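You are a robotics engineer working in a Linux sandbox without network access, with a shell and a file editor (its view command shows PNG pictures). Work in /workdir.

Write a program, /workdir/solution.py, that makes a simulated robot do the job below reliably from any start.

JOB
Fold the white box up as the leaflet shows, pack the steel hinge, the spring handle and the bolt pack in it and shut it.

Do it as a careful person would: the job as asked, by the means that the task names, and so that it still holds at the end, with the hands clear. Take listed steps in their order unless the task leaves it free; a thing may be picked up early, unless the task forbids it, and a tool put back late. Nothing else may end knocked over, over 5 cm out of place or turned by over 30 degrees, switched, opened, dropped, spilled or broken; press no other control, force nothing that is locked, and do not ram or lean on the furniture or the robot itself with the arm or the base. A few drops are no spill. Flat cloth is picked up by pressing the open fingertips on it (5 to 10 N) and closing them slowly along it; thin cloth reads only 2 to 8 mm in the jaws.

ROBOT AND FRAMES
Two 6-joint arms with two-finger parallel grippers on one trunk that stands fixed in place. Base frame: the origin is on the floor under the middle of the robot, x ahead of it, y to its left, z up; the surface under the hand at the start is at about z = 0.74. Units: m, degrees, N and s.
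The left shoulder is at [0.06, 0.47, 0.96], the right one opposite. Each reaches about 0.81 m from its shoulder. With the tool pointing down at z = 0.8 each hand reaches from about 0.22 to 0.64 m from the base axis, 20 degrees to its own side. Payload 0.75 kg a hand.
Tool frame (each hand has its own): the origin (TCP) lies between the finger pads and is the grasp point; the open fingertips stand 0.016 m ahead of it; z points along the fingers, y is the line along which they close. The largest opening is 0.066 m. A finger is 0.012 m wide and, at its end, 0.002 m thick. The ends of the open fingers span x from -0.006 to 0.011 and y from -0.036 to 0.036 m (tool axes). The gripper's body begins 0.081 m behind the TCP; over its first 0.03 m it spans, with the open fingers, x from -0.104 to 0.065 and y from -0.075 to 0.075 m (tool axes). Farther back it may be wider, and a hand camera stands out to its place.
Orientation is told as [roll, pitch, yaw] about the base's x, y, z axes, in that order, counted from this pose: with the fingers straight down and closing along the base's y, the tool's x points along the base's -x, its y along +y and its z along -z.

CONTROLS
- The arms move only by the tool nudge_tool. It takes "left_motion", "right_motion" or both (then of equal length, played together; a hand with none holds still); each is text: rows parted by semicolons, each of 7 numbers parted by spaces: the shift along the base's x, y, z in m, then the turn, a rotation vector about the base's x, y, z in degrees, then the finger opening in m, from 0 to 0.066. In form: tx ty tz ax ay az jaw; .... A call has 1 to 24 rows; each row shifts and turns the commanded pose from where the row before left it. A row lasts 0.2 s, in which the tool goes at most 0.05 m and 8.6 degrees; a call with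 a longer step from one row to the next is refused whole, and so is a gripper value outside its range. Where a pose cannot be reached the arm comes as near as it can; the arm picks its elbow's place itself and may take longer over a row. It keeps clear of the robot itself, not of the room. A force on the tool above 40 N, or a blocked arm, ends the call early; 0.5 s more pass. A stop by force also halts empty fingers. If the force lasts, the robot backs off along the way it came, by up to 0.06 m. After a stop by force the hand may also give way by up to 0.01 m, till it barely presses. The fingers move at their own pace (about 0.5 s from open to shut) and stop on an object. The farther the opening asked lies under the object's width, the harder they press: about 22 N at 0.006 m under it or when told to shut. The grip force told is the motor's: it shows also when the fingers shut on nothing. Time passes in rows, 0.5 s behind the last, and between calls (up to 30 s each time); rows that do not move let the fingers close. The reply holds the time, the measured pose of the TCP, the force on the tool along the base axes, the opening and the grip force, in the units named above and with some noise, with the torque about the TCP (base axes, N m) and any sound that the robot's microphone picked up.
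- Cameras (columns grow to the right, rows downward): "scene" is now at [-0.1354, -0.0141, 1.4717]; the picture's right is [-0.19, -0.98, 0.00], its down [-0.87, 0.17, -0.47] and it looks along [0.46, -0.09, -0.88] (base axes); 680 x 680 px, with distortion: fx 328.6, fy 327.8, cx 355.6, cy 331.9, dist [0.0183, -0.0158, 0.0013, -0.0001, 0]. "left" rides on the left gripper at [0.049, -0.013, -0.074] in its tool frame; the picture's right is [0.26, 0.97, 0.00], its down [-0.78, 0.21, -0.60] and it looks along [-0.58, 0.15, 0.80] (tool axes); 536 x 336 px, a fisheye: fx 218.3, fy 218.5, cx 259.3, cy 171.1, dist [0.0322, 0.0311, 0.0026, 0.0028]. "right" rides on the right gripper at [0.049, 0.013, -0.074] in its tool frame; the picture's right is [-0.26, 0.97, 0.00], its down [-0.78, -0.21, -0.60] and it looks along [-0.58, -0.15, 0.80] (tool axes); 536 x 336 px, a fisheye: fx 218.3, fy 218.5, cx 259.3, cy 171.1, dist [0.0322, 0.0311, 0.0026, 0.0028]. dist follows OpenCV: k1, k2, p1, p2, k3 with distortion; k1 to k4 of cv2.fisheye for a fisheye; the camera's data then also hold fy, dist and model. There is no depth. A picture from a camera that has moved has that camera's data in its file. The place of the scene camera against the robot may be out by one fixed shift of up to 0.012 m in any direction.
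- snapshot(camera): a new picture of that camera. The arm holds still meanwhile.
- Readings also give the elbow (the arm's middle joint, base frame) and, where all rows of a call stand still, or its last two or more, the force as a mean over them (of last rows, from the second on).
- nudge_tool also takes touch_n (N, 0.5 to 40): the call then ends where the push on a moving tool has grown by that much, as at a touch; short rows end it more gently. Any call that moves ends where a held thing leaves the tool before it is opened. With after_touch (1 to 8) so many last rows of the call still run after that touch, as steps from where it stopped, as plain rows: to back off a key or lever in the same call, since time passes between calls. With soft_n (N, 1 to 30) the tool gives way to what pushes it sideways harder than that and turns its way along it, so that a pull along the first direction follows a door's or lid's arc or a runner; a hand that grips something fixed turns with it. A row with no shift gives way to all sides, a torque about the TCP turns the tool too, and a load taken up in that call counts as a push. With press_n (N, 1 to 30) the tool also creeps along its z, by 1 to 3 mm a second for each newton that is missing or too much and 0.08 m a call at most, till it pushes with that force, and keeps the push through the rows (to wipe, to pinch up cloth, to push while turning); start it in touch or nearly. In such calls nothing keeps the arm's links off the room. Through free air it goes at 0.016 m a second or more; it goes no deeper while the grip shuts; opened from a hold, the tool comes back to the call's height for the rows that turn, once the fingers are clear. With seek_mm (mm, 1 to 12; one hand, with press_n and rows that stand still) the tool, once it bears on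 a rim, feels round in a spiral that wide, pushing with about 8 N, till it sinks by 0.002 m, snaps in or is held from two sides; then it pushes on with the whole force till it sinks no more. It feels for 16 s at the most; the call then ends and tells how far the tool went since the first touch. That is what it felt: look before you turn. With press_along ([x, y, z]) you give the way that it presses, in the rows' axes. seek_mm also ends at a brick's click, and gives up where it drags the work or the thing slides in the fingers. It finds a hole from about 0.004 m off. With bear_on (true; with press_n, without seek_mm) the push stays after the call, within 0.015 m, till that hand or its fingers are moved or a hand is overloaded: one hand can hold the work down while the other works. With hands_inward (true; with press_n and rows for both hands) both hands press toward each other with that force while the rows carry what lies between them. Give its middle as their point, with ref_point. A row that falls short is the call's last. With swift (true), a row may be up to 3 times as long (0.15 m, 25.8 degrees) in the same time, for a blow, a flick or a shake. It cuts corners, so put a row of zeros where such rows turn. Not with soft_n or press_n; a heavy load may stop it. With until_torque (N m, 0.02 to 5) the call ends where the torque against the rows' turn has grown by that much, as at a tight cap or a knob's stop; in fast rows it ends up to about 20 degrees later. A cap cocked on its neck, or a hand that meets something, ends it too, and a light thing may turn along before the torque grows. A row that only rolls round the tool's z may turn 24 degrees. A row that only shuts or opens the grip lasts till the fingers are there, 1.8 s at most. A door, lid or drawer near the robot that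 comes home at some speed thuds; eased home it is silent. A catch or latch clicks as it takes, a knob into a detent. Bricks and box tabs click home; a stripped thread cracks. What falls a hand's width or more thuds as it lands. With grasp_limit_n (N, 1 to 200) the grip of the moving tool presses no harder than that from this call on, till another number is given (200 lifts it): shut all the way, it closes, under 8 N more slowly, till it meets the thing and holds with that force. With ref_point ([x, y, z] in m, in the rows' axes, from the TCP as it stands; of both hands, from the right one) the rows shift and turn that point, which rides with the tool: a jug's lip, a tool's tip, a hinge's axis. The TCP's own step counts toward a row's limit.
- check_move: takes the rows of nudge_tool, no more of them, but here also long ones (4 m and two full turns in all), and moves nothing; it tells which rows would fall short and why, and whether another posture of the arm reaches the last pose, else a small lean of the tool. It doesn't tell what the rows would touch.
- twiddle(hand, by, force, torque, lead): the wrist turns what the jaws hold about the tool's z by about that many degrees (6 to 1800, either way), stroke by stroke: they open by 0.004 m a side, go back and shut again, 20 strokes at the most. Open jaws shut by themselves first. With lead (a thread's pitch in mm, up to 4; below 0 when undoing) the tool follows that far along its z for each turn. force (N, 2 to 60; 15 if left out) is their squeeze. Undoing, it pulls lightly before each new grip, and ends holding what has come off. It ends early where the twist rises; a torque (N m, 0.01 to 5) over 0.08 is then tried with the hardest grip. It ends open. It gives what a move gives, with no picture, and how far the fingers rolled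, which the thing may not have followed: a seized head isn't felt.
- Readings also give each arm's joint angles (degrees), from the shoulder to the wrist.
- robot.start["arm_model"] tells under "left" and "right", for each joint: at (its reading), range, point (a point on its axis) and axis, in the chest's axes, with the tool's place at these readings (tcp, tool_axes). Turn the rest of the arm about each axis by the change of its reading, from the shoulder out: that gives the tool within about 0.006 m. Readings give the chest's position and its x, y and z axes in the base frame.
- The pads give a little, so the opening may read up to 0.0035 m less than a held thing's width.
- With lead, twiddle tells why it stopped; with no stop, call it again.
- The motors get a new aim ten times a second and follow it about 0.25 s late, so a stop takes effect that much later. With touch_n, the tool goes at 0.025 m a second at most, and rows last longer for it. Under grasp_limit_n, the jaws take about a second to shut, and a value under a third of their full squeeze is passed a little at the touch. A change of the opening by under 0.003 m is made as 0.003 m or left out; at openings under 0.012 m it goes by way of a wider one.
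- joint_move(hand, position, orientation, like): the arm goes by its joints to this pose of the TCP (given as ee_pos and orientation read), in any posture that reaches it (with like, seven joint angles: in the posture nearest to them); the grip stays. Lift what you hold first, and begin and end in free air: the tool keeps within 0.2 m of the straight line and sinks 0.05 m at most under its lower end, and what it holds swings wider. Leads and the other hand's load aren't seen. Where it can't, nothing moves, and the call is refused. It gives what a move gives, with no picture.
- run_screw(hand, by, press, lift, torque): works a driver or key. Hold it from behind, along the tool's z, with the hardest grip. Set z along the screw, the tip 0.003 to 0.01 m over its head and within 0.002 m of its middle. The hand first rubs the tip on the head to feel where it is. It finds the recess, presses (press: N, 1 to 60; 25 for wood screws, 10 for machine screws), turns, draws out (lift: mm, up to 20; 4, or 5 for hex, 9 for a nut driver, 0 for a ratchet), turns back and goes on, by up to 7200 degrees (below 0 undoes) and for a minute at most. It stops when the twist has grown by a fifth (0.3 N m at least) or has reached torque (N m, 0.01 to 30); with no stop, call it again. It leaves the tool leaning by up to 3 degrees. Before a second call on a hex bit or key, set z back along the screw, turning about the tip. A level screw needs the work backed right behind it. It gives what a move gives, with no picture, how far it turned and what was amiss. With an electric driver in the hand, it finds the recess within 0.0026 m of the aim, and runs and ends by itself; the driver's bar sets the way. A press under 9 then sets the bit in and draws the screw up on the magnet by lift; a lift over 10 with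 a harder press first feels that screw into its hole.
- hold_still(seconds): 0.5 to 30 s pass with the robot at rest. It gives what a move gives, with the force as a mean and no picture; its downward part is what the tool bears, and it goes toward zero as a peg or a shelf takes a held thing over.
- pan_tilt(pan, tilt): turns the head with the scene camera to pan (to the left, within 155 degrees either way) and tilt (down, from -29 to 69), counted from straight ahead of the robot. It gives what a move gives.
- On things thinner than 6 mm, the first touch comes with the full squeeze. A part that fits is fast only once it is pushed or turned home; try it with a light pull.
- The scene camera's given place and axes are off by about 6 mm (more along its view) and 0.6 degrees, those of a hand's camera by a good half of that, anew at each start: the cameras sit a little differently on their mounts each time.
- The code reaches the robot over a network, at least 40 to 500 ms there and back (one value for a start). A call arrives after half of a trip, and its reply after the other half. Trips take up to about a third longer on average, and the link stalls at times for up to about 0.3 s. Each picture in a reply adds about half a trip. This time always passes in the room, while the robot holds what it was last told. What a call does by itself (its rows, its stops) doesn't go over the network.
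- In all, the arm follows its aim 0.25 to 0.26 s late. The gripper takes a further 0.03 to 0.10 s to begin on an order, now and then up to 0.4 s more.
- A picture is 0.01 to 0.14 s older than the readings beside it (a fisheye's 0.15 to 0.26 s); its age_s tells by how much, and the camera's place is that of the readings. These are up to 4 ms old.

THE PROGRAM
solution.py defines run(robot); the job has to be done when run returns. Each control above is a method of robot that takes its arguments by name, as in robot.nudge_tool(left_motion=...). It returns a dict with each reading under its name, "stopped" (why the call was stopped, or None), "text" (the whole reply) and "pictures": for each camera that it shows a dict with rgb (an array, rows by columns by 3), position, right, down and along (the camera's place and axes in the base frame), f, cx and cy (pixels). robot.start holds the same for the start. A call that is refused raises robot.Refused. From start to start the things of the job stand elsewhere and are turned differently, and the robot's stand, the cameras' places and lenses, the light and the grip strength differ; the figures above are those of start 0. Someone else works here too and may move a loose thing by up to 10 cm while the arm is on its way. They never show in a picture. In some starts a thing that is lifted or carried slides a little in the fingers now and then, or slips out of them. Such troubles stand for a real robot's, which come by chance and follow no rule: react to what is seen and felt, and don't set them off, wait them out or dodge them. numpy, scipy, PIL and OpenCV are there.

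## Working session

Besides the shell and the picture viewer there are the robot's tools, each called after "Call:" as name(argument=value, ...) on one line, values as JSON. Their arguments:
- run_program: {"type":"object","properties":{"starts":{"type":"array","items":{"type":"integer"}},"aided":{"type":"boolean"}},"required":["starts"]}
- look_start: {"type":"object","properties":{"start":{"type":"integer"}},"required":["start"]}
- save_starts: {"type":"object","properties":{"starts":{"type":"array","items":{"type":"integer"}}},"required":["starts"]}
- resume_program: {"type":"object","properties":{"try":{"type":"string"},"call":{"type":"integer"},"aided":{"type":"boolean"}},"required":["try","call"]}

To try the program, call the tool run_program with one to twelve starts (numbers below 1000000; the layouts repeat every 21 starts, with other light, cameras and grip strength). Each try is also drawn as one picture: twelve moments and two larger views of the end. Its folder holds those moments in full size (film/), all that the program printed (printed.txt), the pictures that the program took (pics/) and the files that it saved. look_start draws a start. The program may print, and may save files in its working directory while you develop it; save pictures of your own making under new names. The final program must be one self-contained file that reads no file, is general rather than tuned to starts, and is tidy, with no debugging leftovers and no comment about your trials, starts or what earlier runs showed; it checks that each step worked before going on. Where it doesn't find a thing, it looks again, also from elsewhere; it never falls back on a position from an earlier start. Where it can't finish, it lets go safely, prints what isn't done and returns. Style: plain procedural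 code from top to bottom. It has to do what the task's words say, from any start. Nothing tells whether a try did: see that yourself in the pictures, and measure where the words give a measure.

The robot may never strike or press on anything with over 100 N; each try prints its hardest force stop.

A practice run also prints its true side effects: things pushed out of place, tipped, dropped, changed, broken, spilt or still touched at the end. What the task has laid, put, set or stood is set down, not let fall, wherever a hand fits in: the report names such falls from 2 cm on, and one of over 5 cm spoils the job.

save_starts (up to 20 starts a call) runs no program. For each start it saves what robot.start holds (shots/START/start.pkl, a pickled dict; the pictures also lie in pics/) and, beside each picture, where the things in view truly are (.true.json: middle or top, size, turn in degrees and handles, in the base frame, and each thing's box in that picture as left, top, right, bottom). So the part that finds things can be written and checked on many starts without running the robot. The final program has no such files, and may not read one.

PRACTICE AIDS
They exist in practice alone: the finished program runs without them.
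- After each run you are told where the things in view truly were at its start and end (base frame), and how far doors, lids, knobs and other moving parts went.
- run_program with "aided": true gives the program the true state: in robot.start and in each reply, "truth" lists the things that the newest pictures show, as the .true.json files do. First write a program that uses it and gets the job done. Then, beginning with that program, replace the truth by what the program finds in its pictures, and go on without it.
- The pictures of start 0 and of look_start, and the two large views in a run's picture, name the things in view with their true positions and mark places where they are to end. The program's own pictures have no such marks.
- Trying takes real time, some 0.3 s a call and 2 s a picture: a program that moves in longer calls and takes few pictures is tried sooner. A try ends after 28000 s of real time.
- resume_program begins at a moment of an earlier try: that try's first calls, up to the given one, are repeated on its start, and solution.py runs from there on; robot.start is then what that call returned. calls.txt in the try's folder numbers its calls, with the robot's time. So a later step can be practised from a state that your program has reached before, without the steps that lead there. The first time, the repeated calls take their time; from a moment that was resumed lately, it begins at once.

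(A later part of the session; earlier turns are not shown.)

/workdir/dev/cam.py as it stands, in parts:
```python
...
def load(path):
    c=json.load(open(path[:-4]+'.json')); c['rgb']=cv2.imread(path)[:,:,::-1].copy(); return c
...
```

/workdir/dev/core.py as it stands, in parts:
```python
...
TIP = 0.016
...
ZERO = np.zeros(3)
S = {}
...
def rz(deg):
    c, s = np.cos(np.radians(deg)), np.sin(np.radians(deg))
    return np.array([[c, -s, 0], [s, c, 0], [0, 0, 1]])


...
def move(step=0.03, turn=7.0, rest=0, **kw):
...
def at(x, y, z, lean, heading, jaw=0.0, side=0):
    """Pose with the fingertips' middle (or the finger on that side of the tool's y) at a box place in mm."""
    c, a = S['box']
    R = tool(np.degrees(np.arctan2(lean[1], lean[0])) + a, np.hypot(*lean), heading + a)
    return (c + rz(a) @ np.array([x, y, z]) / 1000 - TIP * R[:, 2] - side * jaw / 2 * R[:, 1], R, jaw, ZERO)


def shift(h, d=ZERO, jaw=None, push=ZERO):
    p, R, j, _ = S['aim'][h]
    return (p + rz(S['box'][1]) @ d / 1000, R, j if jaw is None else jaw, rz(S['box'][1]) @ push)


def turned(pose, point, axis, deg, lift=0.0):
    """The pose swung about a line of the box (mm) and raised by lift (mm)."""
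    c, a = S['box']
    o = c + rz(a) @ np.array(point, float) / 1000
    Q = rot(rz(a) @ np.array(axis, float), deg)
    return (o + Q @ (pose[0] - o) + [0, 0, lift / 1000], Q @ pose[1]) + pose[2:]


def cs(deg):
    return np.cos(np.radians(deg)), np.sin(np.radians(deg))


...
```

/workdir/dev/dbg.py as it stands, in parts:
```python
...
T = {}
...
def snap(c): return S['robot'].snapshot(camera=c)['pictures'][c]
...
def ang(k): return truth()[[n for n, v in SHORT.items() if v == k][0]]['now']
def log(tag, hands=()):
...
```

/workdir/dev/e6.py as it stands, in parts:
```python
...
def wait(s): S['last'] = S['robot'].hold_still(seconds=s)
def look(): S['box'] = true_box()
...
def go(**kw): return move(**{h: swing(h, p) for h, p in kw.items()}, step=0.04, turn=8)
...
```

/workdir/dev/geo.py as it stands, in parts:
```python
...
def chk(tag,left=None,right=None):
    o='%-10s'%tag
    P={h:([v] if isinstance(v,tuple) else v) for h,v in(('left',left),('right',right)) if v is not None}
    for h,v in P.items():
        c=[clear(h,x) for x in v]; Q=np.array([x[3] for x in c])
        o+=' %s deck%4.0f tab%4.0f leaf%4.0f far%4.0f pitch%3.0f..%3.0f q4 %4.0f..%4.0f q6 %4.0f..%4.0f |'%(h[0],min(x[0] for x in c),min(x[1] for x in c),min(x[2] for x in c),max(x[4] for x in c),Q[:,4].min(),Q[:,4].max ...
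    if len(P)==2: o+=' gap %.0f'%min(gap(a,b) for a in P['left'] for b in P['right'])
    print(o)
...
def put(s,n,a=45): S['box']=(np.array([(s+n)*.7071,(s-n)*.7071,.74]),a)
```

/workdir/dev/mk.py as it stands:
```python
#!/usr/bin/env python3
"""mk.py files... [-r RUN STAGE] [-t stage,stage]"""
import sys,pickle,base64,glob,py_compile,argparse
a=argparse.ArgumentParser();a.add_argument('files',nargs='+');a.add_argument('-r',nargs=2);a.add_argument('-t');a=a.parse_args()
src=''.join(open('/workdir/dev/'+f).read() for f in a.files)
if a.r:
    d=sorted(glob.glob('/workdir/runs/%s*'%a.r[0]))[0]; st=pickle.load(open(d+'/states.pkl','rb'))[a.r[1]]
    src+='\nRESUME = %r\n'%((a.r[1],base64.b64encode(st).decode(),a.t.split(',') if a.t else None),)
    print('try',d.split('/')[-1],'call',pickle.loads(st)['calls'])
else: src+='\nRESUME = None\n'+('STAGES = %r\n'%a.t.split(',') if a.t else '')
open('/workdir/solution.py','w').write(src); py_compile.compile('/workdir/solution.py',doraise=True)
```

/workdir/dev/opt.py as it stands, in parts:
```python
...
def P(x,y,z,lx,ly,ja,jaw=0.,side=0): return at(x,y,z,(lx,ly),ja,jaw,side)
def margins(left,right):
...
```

Call:
resume_program(try="034_start5", call=109, aided=true)

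```text
start 5: the program ran to its end; ended at 271 s after 14 calls; force stops 0; side effects: none; picture: runs/035_start5/film.png
truly, at the start (base frame, m): white box middle [0.398, -0.147, 0.742], turned 136.0 degrees; steel hinge middle [0.549, 0.127, 0.749], turned -122.0 degrees; white box inside top [0.397, -0.148, 0.743], turned 136.0 degrees; spring handle middle [0.584, 0.012, 0.752], turned -151.0 degrees; bolt pack middle [0.63, -0.174, 0.75], turned -111.0 degrees; white box left back ear middle [0.404, -0.303, 0.741], turned to 0.0 degrees (shut 90.0, open 0.0); white box left side middle [0.479, -0.226, 0.742], turned to 0.0 degrees (shut 90.0, open 0.0); white box back wall middle [0.322, -0.225, 0.741], turned to 0.0 degrees (shut 90.0, open 0.0); white box left lid wing middle [0.322, -0.372, 0.741], turned to 0.0 degrees (shut 90.0, open 0.0); leaflet middle [0.504, -0.495, 0.873], turned -136.0 degrees; white box lid middle [0.251, -0.298, 0.741], turned to 0.0 degrees (shut 90.0, open 0.0); white box right front ear middle [0.392, 0.009, 0.742], turned to -0.0 degrees (shut 90.0, open 0.0); white box right side middle [0.317, -0.068, 0.742], turned to -0.0 degrees (shut 90.0, open 0.0); white box left front ear middle [0.554, -0.149, 0.742], turned to -0.0 degrees (shut 90.0, open 0.0); white box right back ear middle [0.242, -0.145, 0.741], turned to 0.0 degrees (shut 90.0, open 0.0); white box front wall middle [0.474, -0.07, 0.742], turned to -0.0 degrees (shut 90.0, open 0.0)
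truly, at the end (base frame, m): white box middle [0.39, 0.008, 0.741], turned 162.0 degrees; steel hinge middle [0.586, 0.185, 0.749], turned -130.0 degrees; white box inside top [0.389, 0.006, 0.743], turned 162.0 degrees; spring handle middle [0.619, 0.07, 0.752], turned 129.0 degrees; bolt pack middle [0.63, -0.174, 0.75], turned -111.0 degrees; white box wall top middle [0.414, 0.082, 0.795], turned to 79.2 degrees (shut 90.0, open 0.0); white box inner wall middle [0.413, 0.079, 0.77], turned to 99.9 degrees (shut 90.0, open 0.0); white box front wall middle [0.415, 0.085, 0.768], turned to 89.6 degrees (shut 90.0, open 0.0); white box right front ear middle [0.36, 0.1, 0.768], turned to 89.6 degrees (shut 90.0, open 0.0); white box left back ear middle [0.419, -0.088, 0.769], turned to 84.3 degrees (shut 90.0, open 0.0); white box left side middle [0.472, -0.02, 0.768], turned to 88.8 degrees (shut 90.0, open 0.0); white box right back ear middle [0.31, -0.051, 0.768], turned to 85.6 degrees (shut 90.0, open 0.0); white box back wall middle [0.356, -0.095, 0.742], turned to 0.0 degrees (shut 90.0, open 0.0); white box right side middle [0.307, 0.035, 0.768], turned to 89.3 degrees (shut 90.0, open 0.0); white box lid middle [0.324, -0.193, 0.742], turned to -0.0 degrees (shut 90.0, open 0.0); white box left lid wing middle [0.42, -0.228, 0.742], turned to 0.1 degrees (shut 90.0, open 0.0)
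truly, parts that move: white box left back ear turns from 90 (shut) to 0 (open) degrees: 0 at the start, 0 to 84.3 on the way, 84.3 at the end; white box left side turns from 90 (shut) to 0 (open) degrees: 0 at the start, 0 to 90.3 on the way, 88.8 at the end; white box back wall turns from 90 (shut) to 0 (open) degrees: 0 at the start, 0 to 0.1 on the way, 0 at the end; white box left lid wing turns from 90 (shut) to 0 (open) degrees: 0 at the start, 0 to 0.1 on the way, 0.1 at the end; white box lid turns from 90 (shut) to 0 (open) degrees: 0 at the start, -0.1 to 0 on the way, -0 at the end; white box right front ear turns from 90 (shut) to 0 (open) degrees: -0 at the start, -0 to 114 on the way, 89.6 at the end; white box right side turns from 90 (shut) to 0 (open) degrees: -0 at the start, -0 to 89.7 on the way, 89.3 at the end; white box left front ear turns from 90 (shut) to 0 (open) degrees: -0 at the start, -0 to 108.1 on the way, 89.6 at the end
111 low     s281 n266 a73 |RS89 LS89 RF90 LF90 RB86 LB84 FW88 WT87 IW57 | l 64,12,11 e -7,-2,3 F 1,3,3 j40
112 squeeze s281 n266 a73 |RS89 LS89 RF90 LF90 RB86 LB84 FW89 WT92 IW65 | l 69,12,12 e -2,-2,2 F -5,-8,-4 j28
113 squeeze s281 n266 a73 |RS89 LS89 RF90 LF90 RB86 LB84 FW89 WT72 IW102 | l 76,11,12 e 5,-3,0 F 2,-1,1 j13
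114 squeeze s281 n266 a73 |RS89 LS89 RF90 LF90 RB86 LB84 FW90 WT70 IW106 | l 77,11,12 e 5,-3,0 F 2,-2,-1 j12
115 squeeze s282 n267 a72 |RS89 LS89 RF90 LF90 RB86 LB84 FW90 WT76 IW104 | l 77,12,12 e 7,-4,2 F 9,10,6 j8
116 squeeze s282 n268 a72 |RS89 LS89 RF90 LF90 RB86 LB84 FW90 WT79 IW101 | l 78,13,11 e 7,-5,4 F 10,11,9 j9
   !! 117 ['heard: click, click']
117 squeeze s283 n270 a72 |RS89 LS89 RF90 LF90 RB86 LB84 FW90 WT80 IW101 | l 79,12,11 e 7,-8,7 F 11,10,10 j12
118 open    s283 n270 a72 |RS89 LS89 RF90 LF90 RB86 LB84 FW90 WT79 IW100 | l 70,17,8 e -2,-2,-0 F -5,-6,-4 j30
121 off     s281 n270 a72 |RS89 LS89 RF90 LF90 RB86 LB84 FW90 WT79 IW100
```

```bash
cd /workdir
ls runs/035_start5/pics; python3 - <<'E'
import cv2,glob
f=sorted(glob.glob('/workdir/runs/035_start5/pics/*scene.png'))[-1]
a=cv2.imread(f)[150:400,200:560]; a=cv2.resize(a,None,fx=2.2,fy=2.2,interpolation=cv2.INTER_CUBIC)
b=cv2.imread(sorted(glob.glob('/workdir/runs/035_start5/pics/*left.png'))[-1])[::-1,::-1]
b=cv2.copyMakeBorder(b,0,a.shape[0]-b.shape[0],0,0,0)
cv2.imwrite('/workdir/dev/m.png',cv2.hconcat([a,b]))
E
```

```text
143_scene.json
143_scene.png
156_scene.json
156_scene.png
157_left.json
157_left.png
```

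View /workdir/dev/m.png

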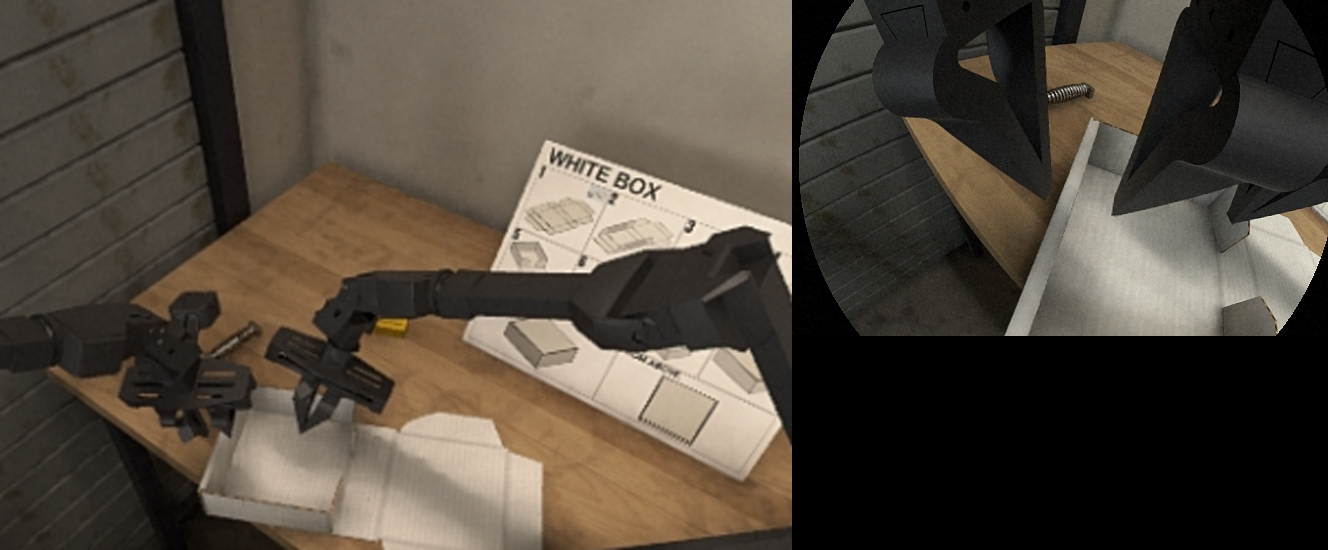

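```bash
cd /workdir/dev; cat >> core.py <<'E'

def pose_at(point, z, y, jaw=0.0):
    """Pose with the fingertips at a box place (mm), pointing along z and closing along y (box axes)."""
    c, a = S['box']
    R = rz(a) @ np.c_[np.cross(y, z), y, z]
    return (c + rz(a) @ np.array(point, float) / 1000 - TIP * R[:, 2], R, jaw, ZERO)


def lid_axes(bw, lid):
    """The lid's hinge (mm), the way along the lid and its inward normal, in box axes."""
    c, s = cs(bw + lid)
    return np.array([-81.5 - 53 * cs(bw)[0], 0, 1.5 + 53 * cs(bw)[1]]), np.array([-c, 0, s]), np.array([s, 0, c])


def grip_wing(sy, bw, lid, phi, cone, flip, jaw=0.0, back=0.0, u=112, d=27):
    hinge, along, inward = lid_axes(bw, lid)
    side = np.array([0, sy, 0])
    out = side * cs(phi)[0] + inward * cs(phi)[1]
    z = -(along * cs(cone)[0] + out * cs(cone)[1])
    return pose_at(hinge + u * along + 82.5 * side + d * out - back * z, z, flip * np.cross(along, out), jaw)


def grip_flap(bw, lid, phi, cone, flip, jaw=0.0, back=0.0, y=0, d=18):
    hinge, along, inward = lid_axes(bw, lid)
    out = along * cs(phi)[0] + inward * cs(phi)[1]
    z = -(out * cs(cone)[0] + np.array([0, cs(cone)[1], 0]))
    return pose_at(hinge + 153 * along + [0, y, 0] + d * out - back * z, z, flip * np.cross([0, 1, 0], out), jaw)

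E
cat > g5.py <<'E'
from opt import *
for s,n,a in((.28,.27,72),(.32,.30,72),(.34,.30,58)):
    put(s,n,a); print('BOX',s,n,a)
    HL=P(78,-10,12,0,-12,0)
    chk('hold',HL)
    for sy in(-1,1):
        for cone in(0,20,40):
            for flip in(1,-1):
                p=[grip_wing(sy,42,0,f,cone,flip) for f in range(0,121,20)]
                if margins([],p).min()>15: chk('w%d c%d f%d'%(sy,cone,flip),None,p)
    for cone in(-40,-20,0,20,40):
        for flip in(1,-1):
            p=[grip_flap(42-22*t,0,100*t,cone,flip) for t in np.linspace(0,1,6)]
            if margins([],p).min()>0: chk('fl c%d f%d'%(cone,flip),None,p)
E
python3 g5.py
```

```text
BOX 0.28 0.27 72
hold       l deck 158 tab  73 leaf 380 far 495 pitch 45.. 45 q4   -9..  -9 q6   38..  38 |
w-1 c0 f1  r deck 145 tab 125 leaf 114 far 340 pitch 34.. 38 q4   79..  84 q6 -150.. -33 |
w-1 c0 f-1 r deck 139 tab 125 leaf 147 far 340 pitch 34.. 38 q4   79..  84 q6   30.. 147 |
w-1 c20 f1 r deck 149 tab 120 leaf  84 far 413 pitch 21.. 61 q4   28..  62 q6  -87.. -19 |
w-1 c20 f-1 r deck 149 tab 120 leaf 109 far 413 pitch 21.. 61 q4   28..  62 q6   93.. 161 |
w-1 c40 f1 r deck 151 tab 107 leaf  57 far 487 pitch 37.. 84 q4  -19..  54 q6  -40.. -12 |
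fl c-40 f1 r deck 125 tab  97 leaf 144 far 481 pitch 77..100 q4   15..  57 q6  -19..  58 |
fl c-20 f1 r deck 124 tab 130 leaf 171 far 460 pitch 55.. 90 q4    3..  66 q6  -22..  63 |
fl c0 f1   r deck 101 tab 136 leaf 201 far 434 pitch 31.. 81 q4  -11..  84 q6  -30..  72 |
fl c0 f-1  r deck  95 tab 136 leaf 234 far 434 pitch 31.. 81 q4  -11..  84 q6 -167.. 150 |
fl c40 f1  r deck  33 tab  96 leaf 273 far 373 pitch 36.. 72 q4 -120.. -45 q6 -150.. 174 |
fl c40 f-1 r deck   4 tab  97 leaf 273 far 373 pitch 36.. 72 q4 -120.. -45 q6  -78..  30 |
BOX 0.32 0.3 72
hold       l deck 208 tab  73 leaf 370 far 523 pitch 49.. 49 q4   -7..  -7 q6   31..  31 |
w-1 c0 f1  r deck 188 tab 125 leaf  86 far 389 pitch 36.. 40 q4   73..  77 q6 -143.. -25 |
w-1 c0 f-1 r deck 184 tab 125 leaf 120 far 389 pitch 36.. 40 q4   73..  77 q6   37.. 155 |
w-1 c20 f1 r deck 189 tab 120 leaf  56 far 462 pitch 25.. 65 q4   28..  59 q6  -89.. -13 |
fl c-40 f1 r deck 175 tab  97 leaf 116 far 527 pitch 81..108 q4   14..  56 q6  -15..  58 |
fl c-20 f1 r deck 174 tab 130 leaf 143 far 503 pitch 59.. 96 q4    1..  63 q6  -19..  61 |
fl c0 f1   r deck 144 tab 136 leaf 173 far 472 pitch 34.. 85 q4  -13..  80 q6  -27..  68 |
fl c0 f-1  r deck 128 tab 136 leaf 206 far 472 pitch 34.. 85 q4  -13..  80 q6 -169.. 153 |
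BOX 0.34 0.3 58
hold       l deck 234 tab  73 leaf 366 far 539 pitch 51.. 51 q4   -3..  -3 q6   11..  11 |
w-1 c0 f1  r deck 142 tab 125 leaf 135 far 331 pitch 20.. 25 q4   95.. 103 q6 -152.. -36 |
w-1 c0 f-1 r deck 129 tab 125 leaf 167 far 331 pitch 20.. 25 q4   95.. 103 q6   28.. 144 |
w-1 c20 f1 r deck 153 tab 120 leaf  97 far 401 pitch 19.. 49 q4   -3..  74 q6  -42.. -18 |
w-1 c20 f-1 r deck 153 tab 120 leaf 140 far 401 pitch 19.. 49 q4   -3..  74 q6  138.. 162 |
w-1 c40 f1 r deck 162 tab 107 leaf  71 far 476 pitch 46.. 72 q4  -23..  64 q6  -21.. -11 |
w1 c20 f1  r deck  27 tab 120 leaf 326 far 358 pitch 24.. 36 q4  -97..  34 q6   -8..  27 |
fl c-40 f1 r deck 130 tab  97 leaf 163 far 493 pitch 65.. 98 q4   25..  71 q6  -15..  70 |
fl c-40 f-1 r deck 130 tab 109 leaf 185 far 493 pitch 65.. 98 q4   25..  71 q6 -173.. 165 |
fl c-20 f1 r deck 121 tab 130 leaf 201 far 489 pitch 42.. 92 q4   11..  82 q6  -17..  76 |
fl c-20 f-1 r deck 121 tab 130 leaf 244 far 489 pitch 42.. 92 q4   11..  82 q6 -163.. 163 |
fl c0 f1   r deck  99 tab 136 leaf 239 far 481 pitch 14.. 88 q4   -4.. 115 q6  -38..  83 |
fl c0 f-1  r deck  99 tab 136 leaf 272 far 481 pitch 14.. 88 q4   -4.. 115 q6 -126.. 142 |
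fl c20 f1  r deck  78 tab 123 leaf 285 far 468 pitch 23.. 86 q4 -113.. -20 q6 -154.. 145 |
fl c20 f-1 r deck  62 tab 130 leaf 301 far 468 pitch 23.. 86 q4 -113.. -20 q6  -88..  26 |
fl c40 f1  r deck  53 tab  96 leaf 302 far 453 pitch 49.. 86 q4  -92.. -35 q6 -161.. 170 |
fl c40 f-1 r deck  11 tab  97 leaf 302 far 453 pitch 49.. 86 q4  -92.. -35 q6  -78..  19 |
```

```bash
cd /workdir/dev; cat > g5.py <<'E'
from opt import *
for s,n,a in((.28,.27,72),(.32,.30,72),(.30,.29,85)):
    put(s,n,a); print('BOX',s,n,a)
    for bw in (42,62,80):
      for sy in(-1,1):
        for cone in(0,20):
            for flip in(1,):
                p=[grip_wing(sy,bw,0,f,cone,flip) for f in range(0,121,20)]
                if margins([],p).min()>-10: chk('%d w%d c%d'%(bw,sy,cone),None,p)
E
python3 g5.py | cut -c1-100
```

```text
BOX 0.28 0.27 72
42 w-1 c0  r deck 145 tab 125 leaf 114 far 340 pitch 34.. 38 q4   79..  84 q6 -150.. -33 |
42 w-1 c20 r deck 149 tab 120 leaf  84 far 413 pitch 21.. 61 q4   28..  62 q6  -87.. -19 |
42 w1 c20  r deck  27 tab 120 leaf 298 far 306 pitch 16.. 32 q4 -129..  46 q6  -38..  47 |
62 w-1 c0  r deck 201 tab 198 leaf 170 far 430 pitch 40.. 43 q4   25..  29 q6  -83..  29 |
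62 w-1 c20 r deck 202 tab 193 leaf 134 far 504 pitch 53.. 72 q4   -5..  37 q6  -53..  20 |
62 w1 c0   r deck  75 tab 198 leaf 349 far 355 pitch 26.. 30 q4   11..  16 q6 -110..   1 |
62 w1 c20  r deck  74 tab 193 leaf 351 far 430 pitch 31.. 59 q4  -45..  15 q6  -47..   1 |
80 w-1 c0  r deck 239 tab 231 leaf 218 far 529 pitch 67.. 70 q4    5..   6 q6  -60..  54 |
80 w-1 c20 r deck 224 tab 224 leaf 176 far 600 pitch 87..109 q4  -12..  22 q6  -50..  46 |
80 w1 c0   r deck  99 tab 231 leaf 395 far 471 pitch 57.. 61 q4    2..   2 q6  -99..  16 |
80 w1 c20  r deck  98 tab 224 leaf 393 far 542 pitch 58.. 91 q4  -24..   8 q6  -74..  13 |
BOX 0.32 0.3 72
42 w-1 c0  r deck 188 tab 125 leaf  86 far 389 pitch 36.. 40 q4   73..  77 q6 -143.. -25 |
42 w-1 c20 r deck 189 tab 120 leaf  56 far 462 pitch 25.. 65 q4   28..  59 q6  -89.. -13 |
42 w1 c0   r deck  53 tab 125 leaf 267 far 274 pitch 21.. 24 q4  104.. 127 q6 -163.. 173 |
62 w-1 c0  r deck 239 tab 198 leaf 143 far 474 pitch 45.. 48 q4   25..  27 q6  -84..  29 |
62 w-1 c20 r deck 238 tab 193 leaf 106 far 548 pitch 57.. 80 q4   -4..  36 q6  -57..  23 |
62 w1 c0   r deck 115 tab 198 leaf 321 far 388 pitch 29.. 34 q4   16..  19 q6 -121..  -6 |
62 w1 c20  r deck 105 tab 193 leaf 323 far 462 pitch 28.. 63 q4  -40..  15 q6  -58..  -3 |
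80 w-1 c0  r deck 276 tab 231 leaf 190 far 570 pitch 75.. 78 q4    5..   6 q6  -63..  52 |
80 w1 c0   r deck 137 tab 231 leaf 367 far 501 pitch 60.. 65 q4    3..   3 q6 -104..  12 |
80 w1 c20  r deck 131 tab 224 leaf 365 far 573 pitch 58.. 97 q4  -23..   7 q6  -81..  10 |
BOX 0.3 0.29 85
42 w-1 c0  r deck 228 tab 125 leaf  65 far 449 pitch 50.. 53 q4   61..  64 q6 -141.. -21 |
42 w-1 c20 r deck 221 tab 120 leaf  44 far 524 pitch 35.. 79 q4   31..  51 q6 -110.. -10 |
42 w1 c0   r deck  76 tab 125 leaf 223 far 296 pitch 37.. 39 q4   80..  91 q6 -179.. 158 |
62 w-1 c0  r deck 262 tab 198 leaf 136 far 508 pitch 55.. 58 q4   28..  29 q6  -99..  17 |
62 w-1 c20 r deck 254 tab 193 leaf 107 far 582 pitch 58.. 92 q4    1..  33 q6  -74..  18 |
62 w1 c0   r deck 124 tab 198 leaf 290 far 385 pitch 36.. 41 q4   28..  31 q6 -152.. -32 |
62 w1 c20  r deck 105 tab 193 leaf 300 far 458 pitch 17.. 67 q4  -20..  16 q6  -95.. -19 |
80 w-1 c0  r deck 259 tab 231 leaf 198 far 584 pitch 78.. 84 q4    7..   8 q6  -76..  40 |
80 w1 c0   r deck 136 tab 231 leaf 350 far 481 pitch 58.. 63 q4    6..   6 q6 -122..  -5 |
80 w1 c20  r deck 131 tab 224 leaf 357 far 552 pitch 48.. 94 q4  -21..   4 q6  -96..  -3 |
```

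```bash
cd /workdir/dev; python3 - <<'E'
s=open('e6.py').read()
a=s.index("STAGES")
s=s[:a]+'''def FRONT(jaw=0.0, z=12): return at(78, -10, z, (0, -12), 0, jaw)
def lid_up():
    look(); R = lambda x, z, t=45: at(x, -40, z, (t, 12), 90)
    go(left=FRONT(0.04, 80), right=R(-375, 90)); move(left=FRONT(0.04), right=R(-360, 20), step=0.015); move(left=FRONT(), rest=3); log('pinch', 'l')
    tip = lambda deg: turned(FRONT(), (81.5, 0, 0), (0, 1, 0), deg)
    move(left=[tip(5), tip(11)], turn=3); log('tipped', 'l'); print(T['lid']['centre'])
    move(right=R(-305, 20), step=0.015); log('under', 'r')
    A = lambda th, r: R(-81.5 - r * cs(th)[0], r * cs(th)[1])
    move(left=[tip(8), tip(4), tip(0), shift('left', ZERO, push=np.array([0, 0, -3.0]))[:0] + FRONT(z=10)], right=[A(th, 222) for th in (10, 15, 20, 25)], step=0.015); log('25', 'lr')
    move(right=[A(th, 222 - th / 5) for th in range(35, 96, 10)], step=0.02); log('90', 'lr')
    move(right=[R(-40, 198), R(-12, 188)], step=0.015); log('lid', 'lr'); wait(8)
    move(right=[R(-80, 205), R(-150, 200), R(-230, 185), R(-300, 200, 35)], step=0.02); log('rest'); snap('scene')
def wing(sy, top=115):
    look(); bw, lid = ang('BW'), ang('LID')
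    W = lambda phi, jaw=0.0, back=0.0: grip_wing(sy, bw, lid, phi, 0, 1, jaw, back)
    go(right=W(0, 0.06, 80)); move(right=W(0, 0.06), step=0.015); move(right=W(0), rest=3); log('pinch', 'r')
    move(right=[W(t) for t in np.linspace(0, top, 10)], step=0.01); log('wing', 'r'); wait(8)
    move(right=[W(t) for t in np.linspace(top, 60, 5)], step=0.01); move(right=W(60, 0.025), rest=2); move(right=W(60, 0.025, 100), step=0.02); log('rest')
def wings(): wing(-1); wing(1)
def flap():
    bw, lid = ang('BW'), ang('LID')
    F = lambda t, phi, jaw=0.0, back=0.0: grip_flap(bw - 18 * t, lid - 12 * t, phi, -20, 1, jaw, back)
    go(right=F(0, 0, 0.06, 60)); move(right=F(0, 0, 0.06), step=0.015); move(right=F(0, 0), rest=3); log('pinch', 'r')
    move(right=[F(t, 100 * t) for t in np.linspace(0, 1, 11)], step=0.01); log('flap', 'r'); wait(8)
    move(right=[F(1 - t, 100 - 45 * t) for t in np.linspace(0, 1, 6)], step=0.01); log('back', 'r')
    move(right=F(0, 55, 0.03), rest=2); move(right=F(0, 55, 0.03, 50), step=0.02); log('rest'); snap('scene')
STAGES = ['setup', 'bring', 'side1', 'side2', 'turn_box', 'ears_front', 'ears_back', 'front', 'roll', 'click', 'lid_up', 'wings', 'flap']
'''
s=s.replace("shift('left', ZERO, push=np.array([0, 0, -3.0]))[:0] + ","")
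open('e6.py','w').write(s)
E
cat > g5.py <<'E'
from opt import *
put(.281,.27,72)
R = lambda x, z, t=45: at(x, -40, z, (t, 12), 90)
A = lambda th, r: R(-81.5 - r * cs(th)[0], r * cs(th)[1])
HL=P(78,-10,12,0,-12,0)
chk('under',HL,[R(-375,90),R(-360,20),R(-305,20)])
for th in (10,30,50,70,95): chk('arc%d'%th,HL,A(th,222-th/5))
chk('lid',HL,R(-12,188)); chk('off',HL,[R(-80, 205), R(-150, 200), R(-230, 185), R(-300, 200, 35)])
F = lambda t, phi: grip_flap(45 - 18 * t, 12 - 12 * t, phi, -20, 1)
for t,p in((0,0),(.5,50),(1,100),(.5,78),(0,55)): chk('flap',HL,F(t,p))
E
python3 g5.py | cut -c1-10,85-200
```

```text
under       37 | r deck  59 tab  33 leaf  85 far 271 pitch 47.. 56 q4   61..  83 q6 -149..-132 | gap 319
arc10       37 | r deck  82 tab  51 leaf 118 far 270 pitch 47.. 47 q4   81..  81 q6 -140..-140 | gap 312
arc30       37 | r deck 125 tab 121 leaf 156 far 284 pitch 48.. 48 q4   71..  71 q6 -118..-118 | gap 273
arc50       37 | r deck 163 tab 175 leaf 198 far 322 pitch 48.. 48 q4   64..  64 q6  -99.. -99 | gap 227
arc70       37 | r deck 199 tab 208 leaf 238 far 374 pitch 47.. 47 q4   59..  59 q6  -83.. -83 | gap 175
arc95       37 | r deck 225 tab 215 leaf 278 far 440 pitch 44.. 44 q4   54..  54 q6  -70.. -70 | gap 107
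lid         37 | r deck 231 tab 201 leaf 294 far 478 pitch 43.. 43 q4   51..  51 q6  -64.. -64 | gap 69
off         37 | r deck 173 tab 198 leaf 187 far 429 pitch 45.. 61 q4   43..  61 q6  -95.. -72 | gap 120
flap        37 | r deck 167 tab 219 leaf 211 far 360 pitch 59.. 59 q4   45..  45 q6   13..  13 | gap 219
flap        37 | r deck 147 tab 214 leaf 217 far 427 pitch 77.. 77 q4   15..  15 q6   49..  49 | gap 204
flap        37 | r deck 130 tab 139 leaf 209 far 490 pitch101..101 q4    1..   1 q6   67..  67 | gap 137
flap        37 | r deck 149 tab 193 leaf 233 far 503 pitch103..103 q4    4..   4 q6   66..  66 | gap 141
flap        37 | r deck 174 tab 238 leaf 257 far 521 pitch104..104 q4    8..   8 q6   65..  65 | gap 144
```

```bash
cd /workdir/dev; ./mk.py core.py dbg.py e6.py -r 035 end -t lid_up,wings,flap
```

```text
try 035_start5 call 123
```

Call:
resume_program(try="035_start5", call=123, aided=true)

```text
start 5: the program ran to its end; ended at 382 s after 38 calls; force stops 0; side effects: kit box front is still touched; kit box inner is still touched; picture: runs/036_start5/film.png
truly, at the start (base frame, m): white box middle [0.398, -0.147, 0.742], turned 136.0 degrees; steel hinge middle [0.549, 0.127, 0.749], turned -122.0 degrees; white box inside top [0.397, -0.148, 0.743], turned 136.0 degrees; spring handle middle [0.584, 0.012, 0.752], turned -151.0 degrees; bolt pack middle [0.63, -0.174, 0.75], turned -111.0 degrees; white box left back ear middle [0.404, -0.303, 0.741], turned to 0.0 degrees (shut 90.0, open 0.0); white box left side middle [0.479, -0.226, 0.742], turned to 0.0 degrees (shut 90.0, open 0.0); white box back wall middle [0.322, -0.225, 0.741], turned to 0.0 degrees (shut 90.0, open 0.0); white box left lid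 wing middle [0.322, -0.372, 0.741], turned to 0.0 degrees (shut 90.0, open 0.0); leaflet middle [0.504, -0.495, 0.873], turned -136.0 degrees; white box lid middle [0.251, -0.298, 0.741], turned to 0.0 degrees (shut 90.0, open 0.0); white box right front ear middle [0.392, 0.009, 0.742], turned to -0.0 degrees (shut 90.0, open 0.0); white box right side middle [0.317, -0.068, 0.742], turned to -0.0 degrees (shut 90.0, open 0.0); white box left front ear middle [0.554, -0.149, 0.742], turned to -0.0 degrees (shut 90.0, open 0.0); white box right back ear middle [0.242, -0.145, 0.741], turned to 0.0 degrees (shut 90.0, open 0.0); white box front wall middle [0.474, -0.07, 0.742], turned to -0.0 degrees (shut 90.0, open 0.0)
truly, at the end (base frame, m): white box middle [0.392, 0.003, 0.742], turned 162.0 degrees; white box inside top [0.392, 0.001, 0.743], turned 162.0 degrees; spring handle middle [0.619, 0.07, 0.752], turned 129.0 degrees; bolt pack middle [0.63, -0.174, 0.75], turned -111.0 degrees; white box front wall middle [0.417, 0.08, 0.768], turned to 89.6 degrees (shut 90.0, open 0.0); white box inner wall middle [0.415, 0.074, 0.769], turned to 100.0 degrees (shut 90.0, open 0.0); white box wall top middle [0.416, 0.077, 0.795], turned to 80.4 degrees (shut 90.0, open 0.0); white box left front ear middle [0.471, 0.06, 0.769], turned to 89.6 degrees (shut 90.0, open 0.0); white box right front ear middle [0.361, 0.095, 0.768], turned to 89.6 degrees (shut 90.0, open 0.0); white box lid flap middle [0.316, -0.235, 0.88], turned to 54.5 degrees (shut 90.0, open 0.0); white box left side middle [0.475, -0.024, 0.768], turned to 88.8 degrees (shut 90.0, open 0.0); white box right side middle [0.309, 0.029, 0.768], turned to 89.1 degrees (shut 90.0, open 0.0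); white box left lid wing middle [0.425, -0.199, 0.828], turned to 60.1 degrees (shut 90.0, open 0.0); white box lid middle [0.334, -0.178, 0.812], turned to 11.0 degrees (shut 90.0, open 0.0); white box left back ear middle [0.423, -0.092, 0.769], turned to 85.4 degrees (shut 90.0, open 0.0); white box right back ear middle [0.313, -0.056, 0.768], turned to 86.6 degrees (shut 90.0, open 0.0)
truly, parts that move: white box left back ear turns from 90 (shut) to 0 (open) degrees: 0 at the start, 0 to 85.5 on the way, 85.4 at the end; white box left side turns from 90 (shut) to 0 (open) degrees: 0 at the start, 0 to 89.3 on the way, 88.8 at the end; white box back wall turns from 90 (shut) to 0 (open) degrees: 0 at the start, 0 to 90.5 on the way, 42.5 at the end; white box left lid wing turns from 90 (shut) to 0 (open) degrees: 0 at the start, 0 to 111.5 on the way, 60.1 at the end; white box lid turns from 90 (shut) to 0 (open) degrees: 0 at the start, -0.6 to 26.9 on the way, 11 at the end; white box right front ear turns from 90 (shut) to 0 (open) degrees: -0 at the start, -0 to 90 on the way, 89.6 at the end; white box right side turns from 90 (shut) to 0 (open) degrees: -0 at the start, -0 to 89.3 on the way, 89.1 at the end; white box left front ear turns from 90 (shut) to 0 (open) degrees: -0 at the start, -0 to 89.6 on the way, 89.6 at the end
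128 pinch   s281 n270 a72 |RS89 LS89 RF90 RB86 LB84 FW90 WT80 IW101 | l 79,-12,12 e 1,-1,0 F -0,-0,6 j8
129 tipped  s282 n269 a71 TILT11 |RS89 LS89 RF90 RB86 LB84 FW90 WT80 IW101 | l 79,-11,13 e -1,-2,1 F -3,-7,-3 j8
[0.323, -0.189, 0.791]
130 under   s284 n269 a72 TILT11 |RS89 LS89 RF90 RB86 LB84 FW90 WT80 IW101 | r -309,-42,19 e -2,-3,-1 F -3,2,3 j0
131 25      s282 n274 a72 TILT1 |RS89 LS89 RF90 RB86 LB84 FW90 WT80 IW100 LID14 FL3 | l 78,-12,13 e -1,-5,3 F 5,5,2 j8 | r -283,-40,96 e -1,-3,2 F -1,0,-5 j0
132 90      s283 n274 a72 |RS89 LS89 RF90 RB86 LB84 FW90 WT80 IW100 BW83 LID16 FL1 | l 78,-11,12 e -1,-6,2 F -0,-0,3 j8 | r -66,-37,198 e -3,-2,-4 F -5,3,0 j0
133 lid     s283 n274 a72 |RS89 LS89 RF90 RB86 LB84 FW90 WT80 IW100 BW90 LID27 FL1 | l 78,-11,12 e -1,-6,2 F 1,-0,4 j8 | r -15,-38,183 e -3,-2,-5 F -5,1,2 j0
135 rest    s282 n275 a72 |RS89 LS89 RF90 RB87 LB85 FW90 WT80 IW100 BW43 LID12 FL1
139 pinch   s282 n275 a72 |RS89 LS89 RF90 RB87 LB85 FW90 WT80 IW100 BW43 LID11 FL1 | r -186,-110,128 e 0,-0,-0 F -3,2,4 j2
140 wing    s281 n275 a73 |RS89 LS89 RF90 RB87 LB85 FW90 WT80 IW100 BW43 LID10 LW111 FL-18 | r -170,-72,142 e -4,-3,-1 F 2,-6,-3 j2
144 rest    s281 n275 a72 |RS89 LS89 RF90 RB87 LB85 FW90 WT80 IW100 BW43 LID9 LW60 FL-8
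147 pinch   s281 n275 a72 |RS89 LS89 RF90 RB87 LB85 FW90 WT80 IW100 BW43 LID10 LW60 FL-8 | r -188,109,126 e 1,-0,0 F -4,0,3 j2
148 wing    s280 n274 a72 |RS89 LS89 RF90 RB87 LB85 FW90 WT80 IW100 BW43 LID10 LW60 RW111 FL-23 | r -169,74,141 e 1,4,0 F -2,1,1 j2
152 rest    s281 n275 a72 |RS89 LS89 RF90 RB87 LB85 FW90 WT80 IW100 BW42 LID8 LW60 RW60 FL-11
155 pinch   s281 n275 a72 |RS89 LS89 RF90 RB87 LB85 FW90 WT80 IW100 BW42 LID12 LW60 RW60 | r -233,0,165 e -3,0,-4 F -1,-2,3 j2
156 flap    s279 n275 a72 |RS89 LS89 RF90 RB87 LB85 FW90 WT80 IW100 BW42 LID10 LW60 RW60 FL95 | r -262,-0,91 e 1,1,-2 F -3,3,1 j2
158 back    s279 n276 a72 |RS89 LS89 RF90 RB87 LB85 FW90 WT80 IW100 BW42 LID11 LW60 RW60 FL55 | r -212,-0,171 e -1,0,-1 F 1,-0,-4 j2
160 rest    s279 n275 a72 |RS89 LS89 RF90 RB87 LB85 FW90 WT80 IW100 BW42 LID11 LW60 RW60 FL54
```

```bash
cd /workdir
python3 - <<'E'
import json
for t in json.load(open('/workdir/shots/5/pics/000_scene.true.json')):
    if not t['name'].startswith('white box ') or 'inside' in t['name']: print(t)
E
cat dev/lay.py | head -30; cd dev; python3 lay.py
```

```text
import json,glob,numpy as np
for s in range(20):
    t=json.load(open(glob.glob(f'/workdir/shots/{s}/pics/*scene.true.json')[0])) if glob.glob(f'/workdir/shots/{s}/pics/*scene.true.json') else None
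    t=t if isinstance(t,list) else t.get('things',t)
    d={x['name']:x for x in t}
    b=d['white box'];c=np.array(b['centre'][:2]);a=np.radians(b['yaw']-90)
    R=np.array([[np.cos(a),np.sin(a)],[-np.sin(a),np.cos(a)]])
    o='%2d c %.2f %.2f a %3.0f dL %.2f dR %.2f |'%(s,*c,np.degrees(a),np.hypot(*(c-[.06,.47])),np.hypot(*(c-[.06,-.47])))
    for k in ['steel hinge','spring handle','bolt pack','leaflet']:
        if k in d:
            p=np.array(d[k]['centre'][:2]);o+=' %.2f,%5.2f y%4.0f (%4.0f,%4.0f)|'%(*p,d[k]['yaw'],*(R@(p-c)*1000))
        else: o+=' none |'
    print(o)
 0 c 0.38 -0.18 a  39 dL 0.73 dR 0.43 | 0.47, 0.04 y-128 ( 203, 116)| 0.57, 0.01 y-145 ( 268,  25)| 0.63,-0.09 y-159 ( 253, -83)| 0.54,-0.49 y-141 ( -73,-341)|
 1 c 0.39 -0.22 a  42 dL 0.77 dR 0.42 | 0.42, 0.06 y-133 ( 206, 193)| 0.55,-0.00 y-154 ( 266,  54)| 0.64,-0.12 y -98 ( 245, -94)| none |
 2 c 0.26 -0.17 a  47 dL 0.67 dR 0.36 | 0.46, 0.07 y-119 ( 310,  21)| 0.53, 0.03 y-145 ( 333, -54)| 0.52,-0.08 y-112 ( 245,-128)| 0.51,-0.52 y-139 ( -81,-419)|
 3 c 0.34 -0.29 a  44 dL 0.81 dR 0.33 | 0.48, 0.04 y-159 ( 328, 144)| 0.52,-0.04 y-131 ( 303,  56)| 0.64,-0.12 y-121 ( 335, -87)| 0.58,-0.45 y-141 (  67,-282)|
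 4 c 0.33 -0.27 a  20 dL 0.79 dR 0.34 | 0.51, 0.08 y-147 ( 283, 272)| 0.38, 0.02 y-164 ( 144, 252)| 0.50,-0.06 y-135 ( 234, 143)| 0.48,-0.54 y-131 (  49,-300)|
 5 c 0.40 -0.15 a  46 dL 0.70 dR 0.47 | 0.55, 0.13 y-122 ( 302,  82)| 0.58, 0.01 y-151 ( 244, -23)| 0.63,-0.17 y-111 ( 142,-186)| 0.50,-0.49 y-136 (-177,-318)|
 6 c 0.35 -0.12 a  37 dL 0.66 dR 0.45 | 0.46, 0.10 y-140 ( 216, 118)| 0.56, 0.05 y-167 ( 266,  20)| 0.60,-0.18 y-115 ( 161,-189)| none |
 7 c 0.35 -0.20 a  61 dL 0.73 dR 0.40 | 0.47, 0.04 y-139 ( 271,  15)| 0.56, 0.02 y-135 ( 290, -71)| 0.61,-0.07 y-155 ( 236,-158)| none |
 8 c 0.34 -0.28 a  13 dL 0.80 dR 0.34 | 0.52, 0.08 y-129 ( 254, 303)| 0.56,-0.02 y-148 ( 269, 199)| 0.61,-0.11 y-102 ( 300,  97)| 0.61,-0.40 y-128 ( 241,-181)|
 9 c 0.31 -0.26 a  12 dL 0.78 dR 0.33 | 0.38, 0.02 y-171 ( 124, 260)| 0.53, 0.02 y-106 ( 269, 236)| 0.59,-0.18 y-148 ( 288,  19)| 0.51,-0.55 y-132 ( 135,-318)|
10 c 0.35 -0.21 a  55 dL 0.74 dR 0.39 | 0.36, 0.01 y-115 ( 185, 119)| 0.48, 0.04 y-123 ( 281,  38)| 0.59,-0.06 y-158 ( 259,-103)| 0.64,-0.42 y-134 (  -9,-357)|
11 c 0.40 -0.24 a  37 dL 0.79 dR 0.41 | 0.48, 0.03 y-133 ( 228, 173)| 0.57, 0.02 y-152 ( 292, 105)| 0.63,-0.07 y-112 ( 286,   1)| 0.61,-0.45 y-142 (  41,-288)|
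12 c 0.30 -0.25 a  36 dL 0.76 dR 0.32 | 0.48, 0.04 y-138 ( 318, 118)| 0.56, 0.01 y-126 ( 371,  55)| 0.59,-0.10 y-150 ( 330, -53)| 0.55,-0.49 y-137 (  66,-347)|
13 c 0.31 -0.18 a  56 dL 0.70 dR 0.38 | 0.47, 0.10 y-127 ( 325,  20)| 0.54,-0.04 y-137 ( 246,-116)| 0.58,-0.18 y-117 ( 155,-226)| 0.60,-0.41 y-136 ( -25,-378)|
14 c 0.32 -0.22 a  28 dL 0.74 dR 0.36 | 0.47, 0.09 y-160 ( 282, 201)| 0.52, 0.01 y-154 ( 290, 107)| 0.60,-0.17 y-167 ( 268, -89)| 0.53,-0.53 y-138 (  37,-371)|
15 c 0.36 -0.19 a  81 dL 0.73 dR 0.41 | 0.48, 0.03 y-109 ( 236, -75)| 0.55,-0.00 y-130 ( 213,-155)| 0.62,-0.16 y-126 (  72,-248)| 0.51,-0.55 y-130 (-329,-200)|
16 c 0.36 -0.17 a  61 dL 0.71 dR 0.42 | 0.52, 0.12 y-107 ( 331,   6)| 0.59, 0.06 y-119 ( 318, -87)| 0.60,-0.20 y-149 (  93,-221)| none |
17 c 0.40 -0.26 a  18 dL 0.80 dR 0.40 | 0.46, 0.04 y-127 ( 150, 269)| 0.56, 0.00 y-116 ( 234, 202)| 0.62,-0.11 y-130 ( 260,  69)| 0.60,-0.47 y-141 ( 128,-261)|
18 c 0.36 -0.15 a  45 dL 0.69 dR 0.44 | 0.44, 0.08 y-148 ( 222, 107)| 0.59, 0.11 y-171 ( 344,  26)| 0.65,-0.12 y-166 ( 220,-182)| none |
19 c 0.41 -0.23 a  34 dL 0.78 dR 0.43 | 0.40, 0.06 y-146 ( 152, 241)| 0.50,-0.02 y-120 ( 195, 123)| 0.59,-0.04 y -92 ( 252,  58)| none |Traceback (most recent call last):
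  File "<stdin>", line 3, in <module>
TypeError: string indices must be integers, not 'str'
```

```bash
cd /workdir; python3 - <<'E'
import json
d=json.load(open('/workdir/shots/5/pics/000_scene.true.json')); print([k for k in d])
for t in d['things']:
    if not t['name'].startswith('white box ') or 'inside' in t['name']: print(t)
import pickle
st=pickle.load(open('/workdir/shots/5/start.pkl','rb'))
for j in st['arm_model']['right']['joints']: print(j['range'],end=' ')
E
python3 - <<'E'
import cv2,json
ims=[]
for s in (0,5,18):
  for cam in ('left',):
    im=cv2.imread(f'/workdir/shots/{s}/pics/000_{cam}.png')[::-1,::-1]; ims.append(im)
cv2.imwrite('/workdir/dev/m.png',cv2.hconcat(ims))
E
```

```text
['time_s', 'things']
{'name': 'white box', 'centre': [0.398, -0.147, 0.742], 'size': [0.173, 0.163, 0.003], 'yaw': 136.0, 'tilt': 0, 'foot_top_z': [0.74, 0.743], 'box': [341, 324, 420, 390]}
{'name': 'steel hinge', 'centre': [0.549, 0.127, 0.749], 'size': [0.07, 0.05, 0.018], 'yaw': -122.0, 'tilt': 0, 'foot_top_z': [0.74, 0.758], 'box': [280, 317, 302, 335]}
{'name': 'white box inside', 'top': [0.397, -0.148, 0.743], 'size': [0.146, 0.126], 'yaw': 136.0}
{'name': 'spring handle', 'centre': [0.584, 0.012, 0.752], 'size': [0.1, 0.024, 0.024], 'yaw': -151.0, 'tilt': 0, 'foot_top_z': [0.74, 0.764], 'box': [313, 302, 336, 324]}
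{'name': 'bolt pack', 'centre': [0.63, -0.174, 0.75], 'size': [0.055, 0.04, 0.02], 'yaw': -111.0, 'tilt': 0, 'foot_top_z': [0.74, 0.76], 'box': [368, 290, 386, 304]}
{'name': 'leaflet', 'centre': [0.504, -0.495, 0.873], 'size': [0.42, 0.193, 0.265], 'yaw': -136.0, 'tilt': 0, 'foot_top_z': [0.74, 1.005], 'box': [410, 220, 604, 369]}Traceback (most recent call last):
  File "<stdin>", line 7, in <module>
KeyError: 'joints'
```

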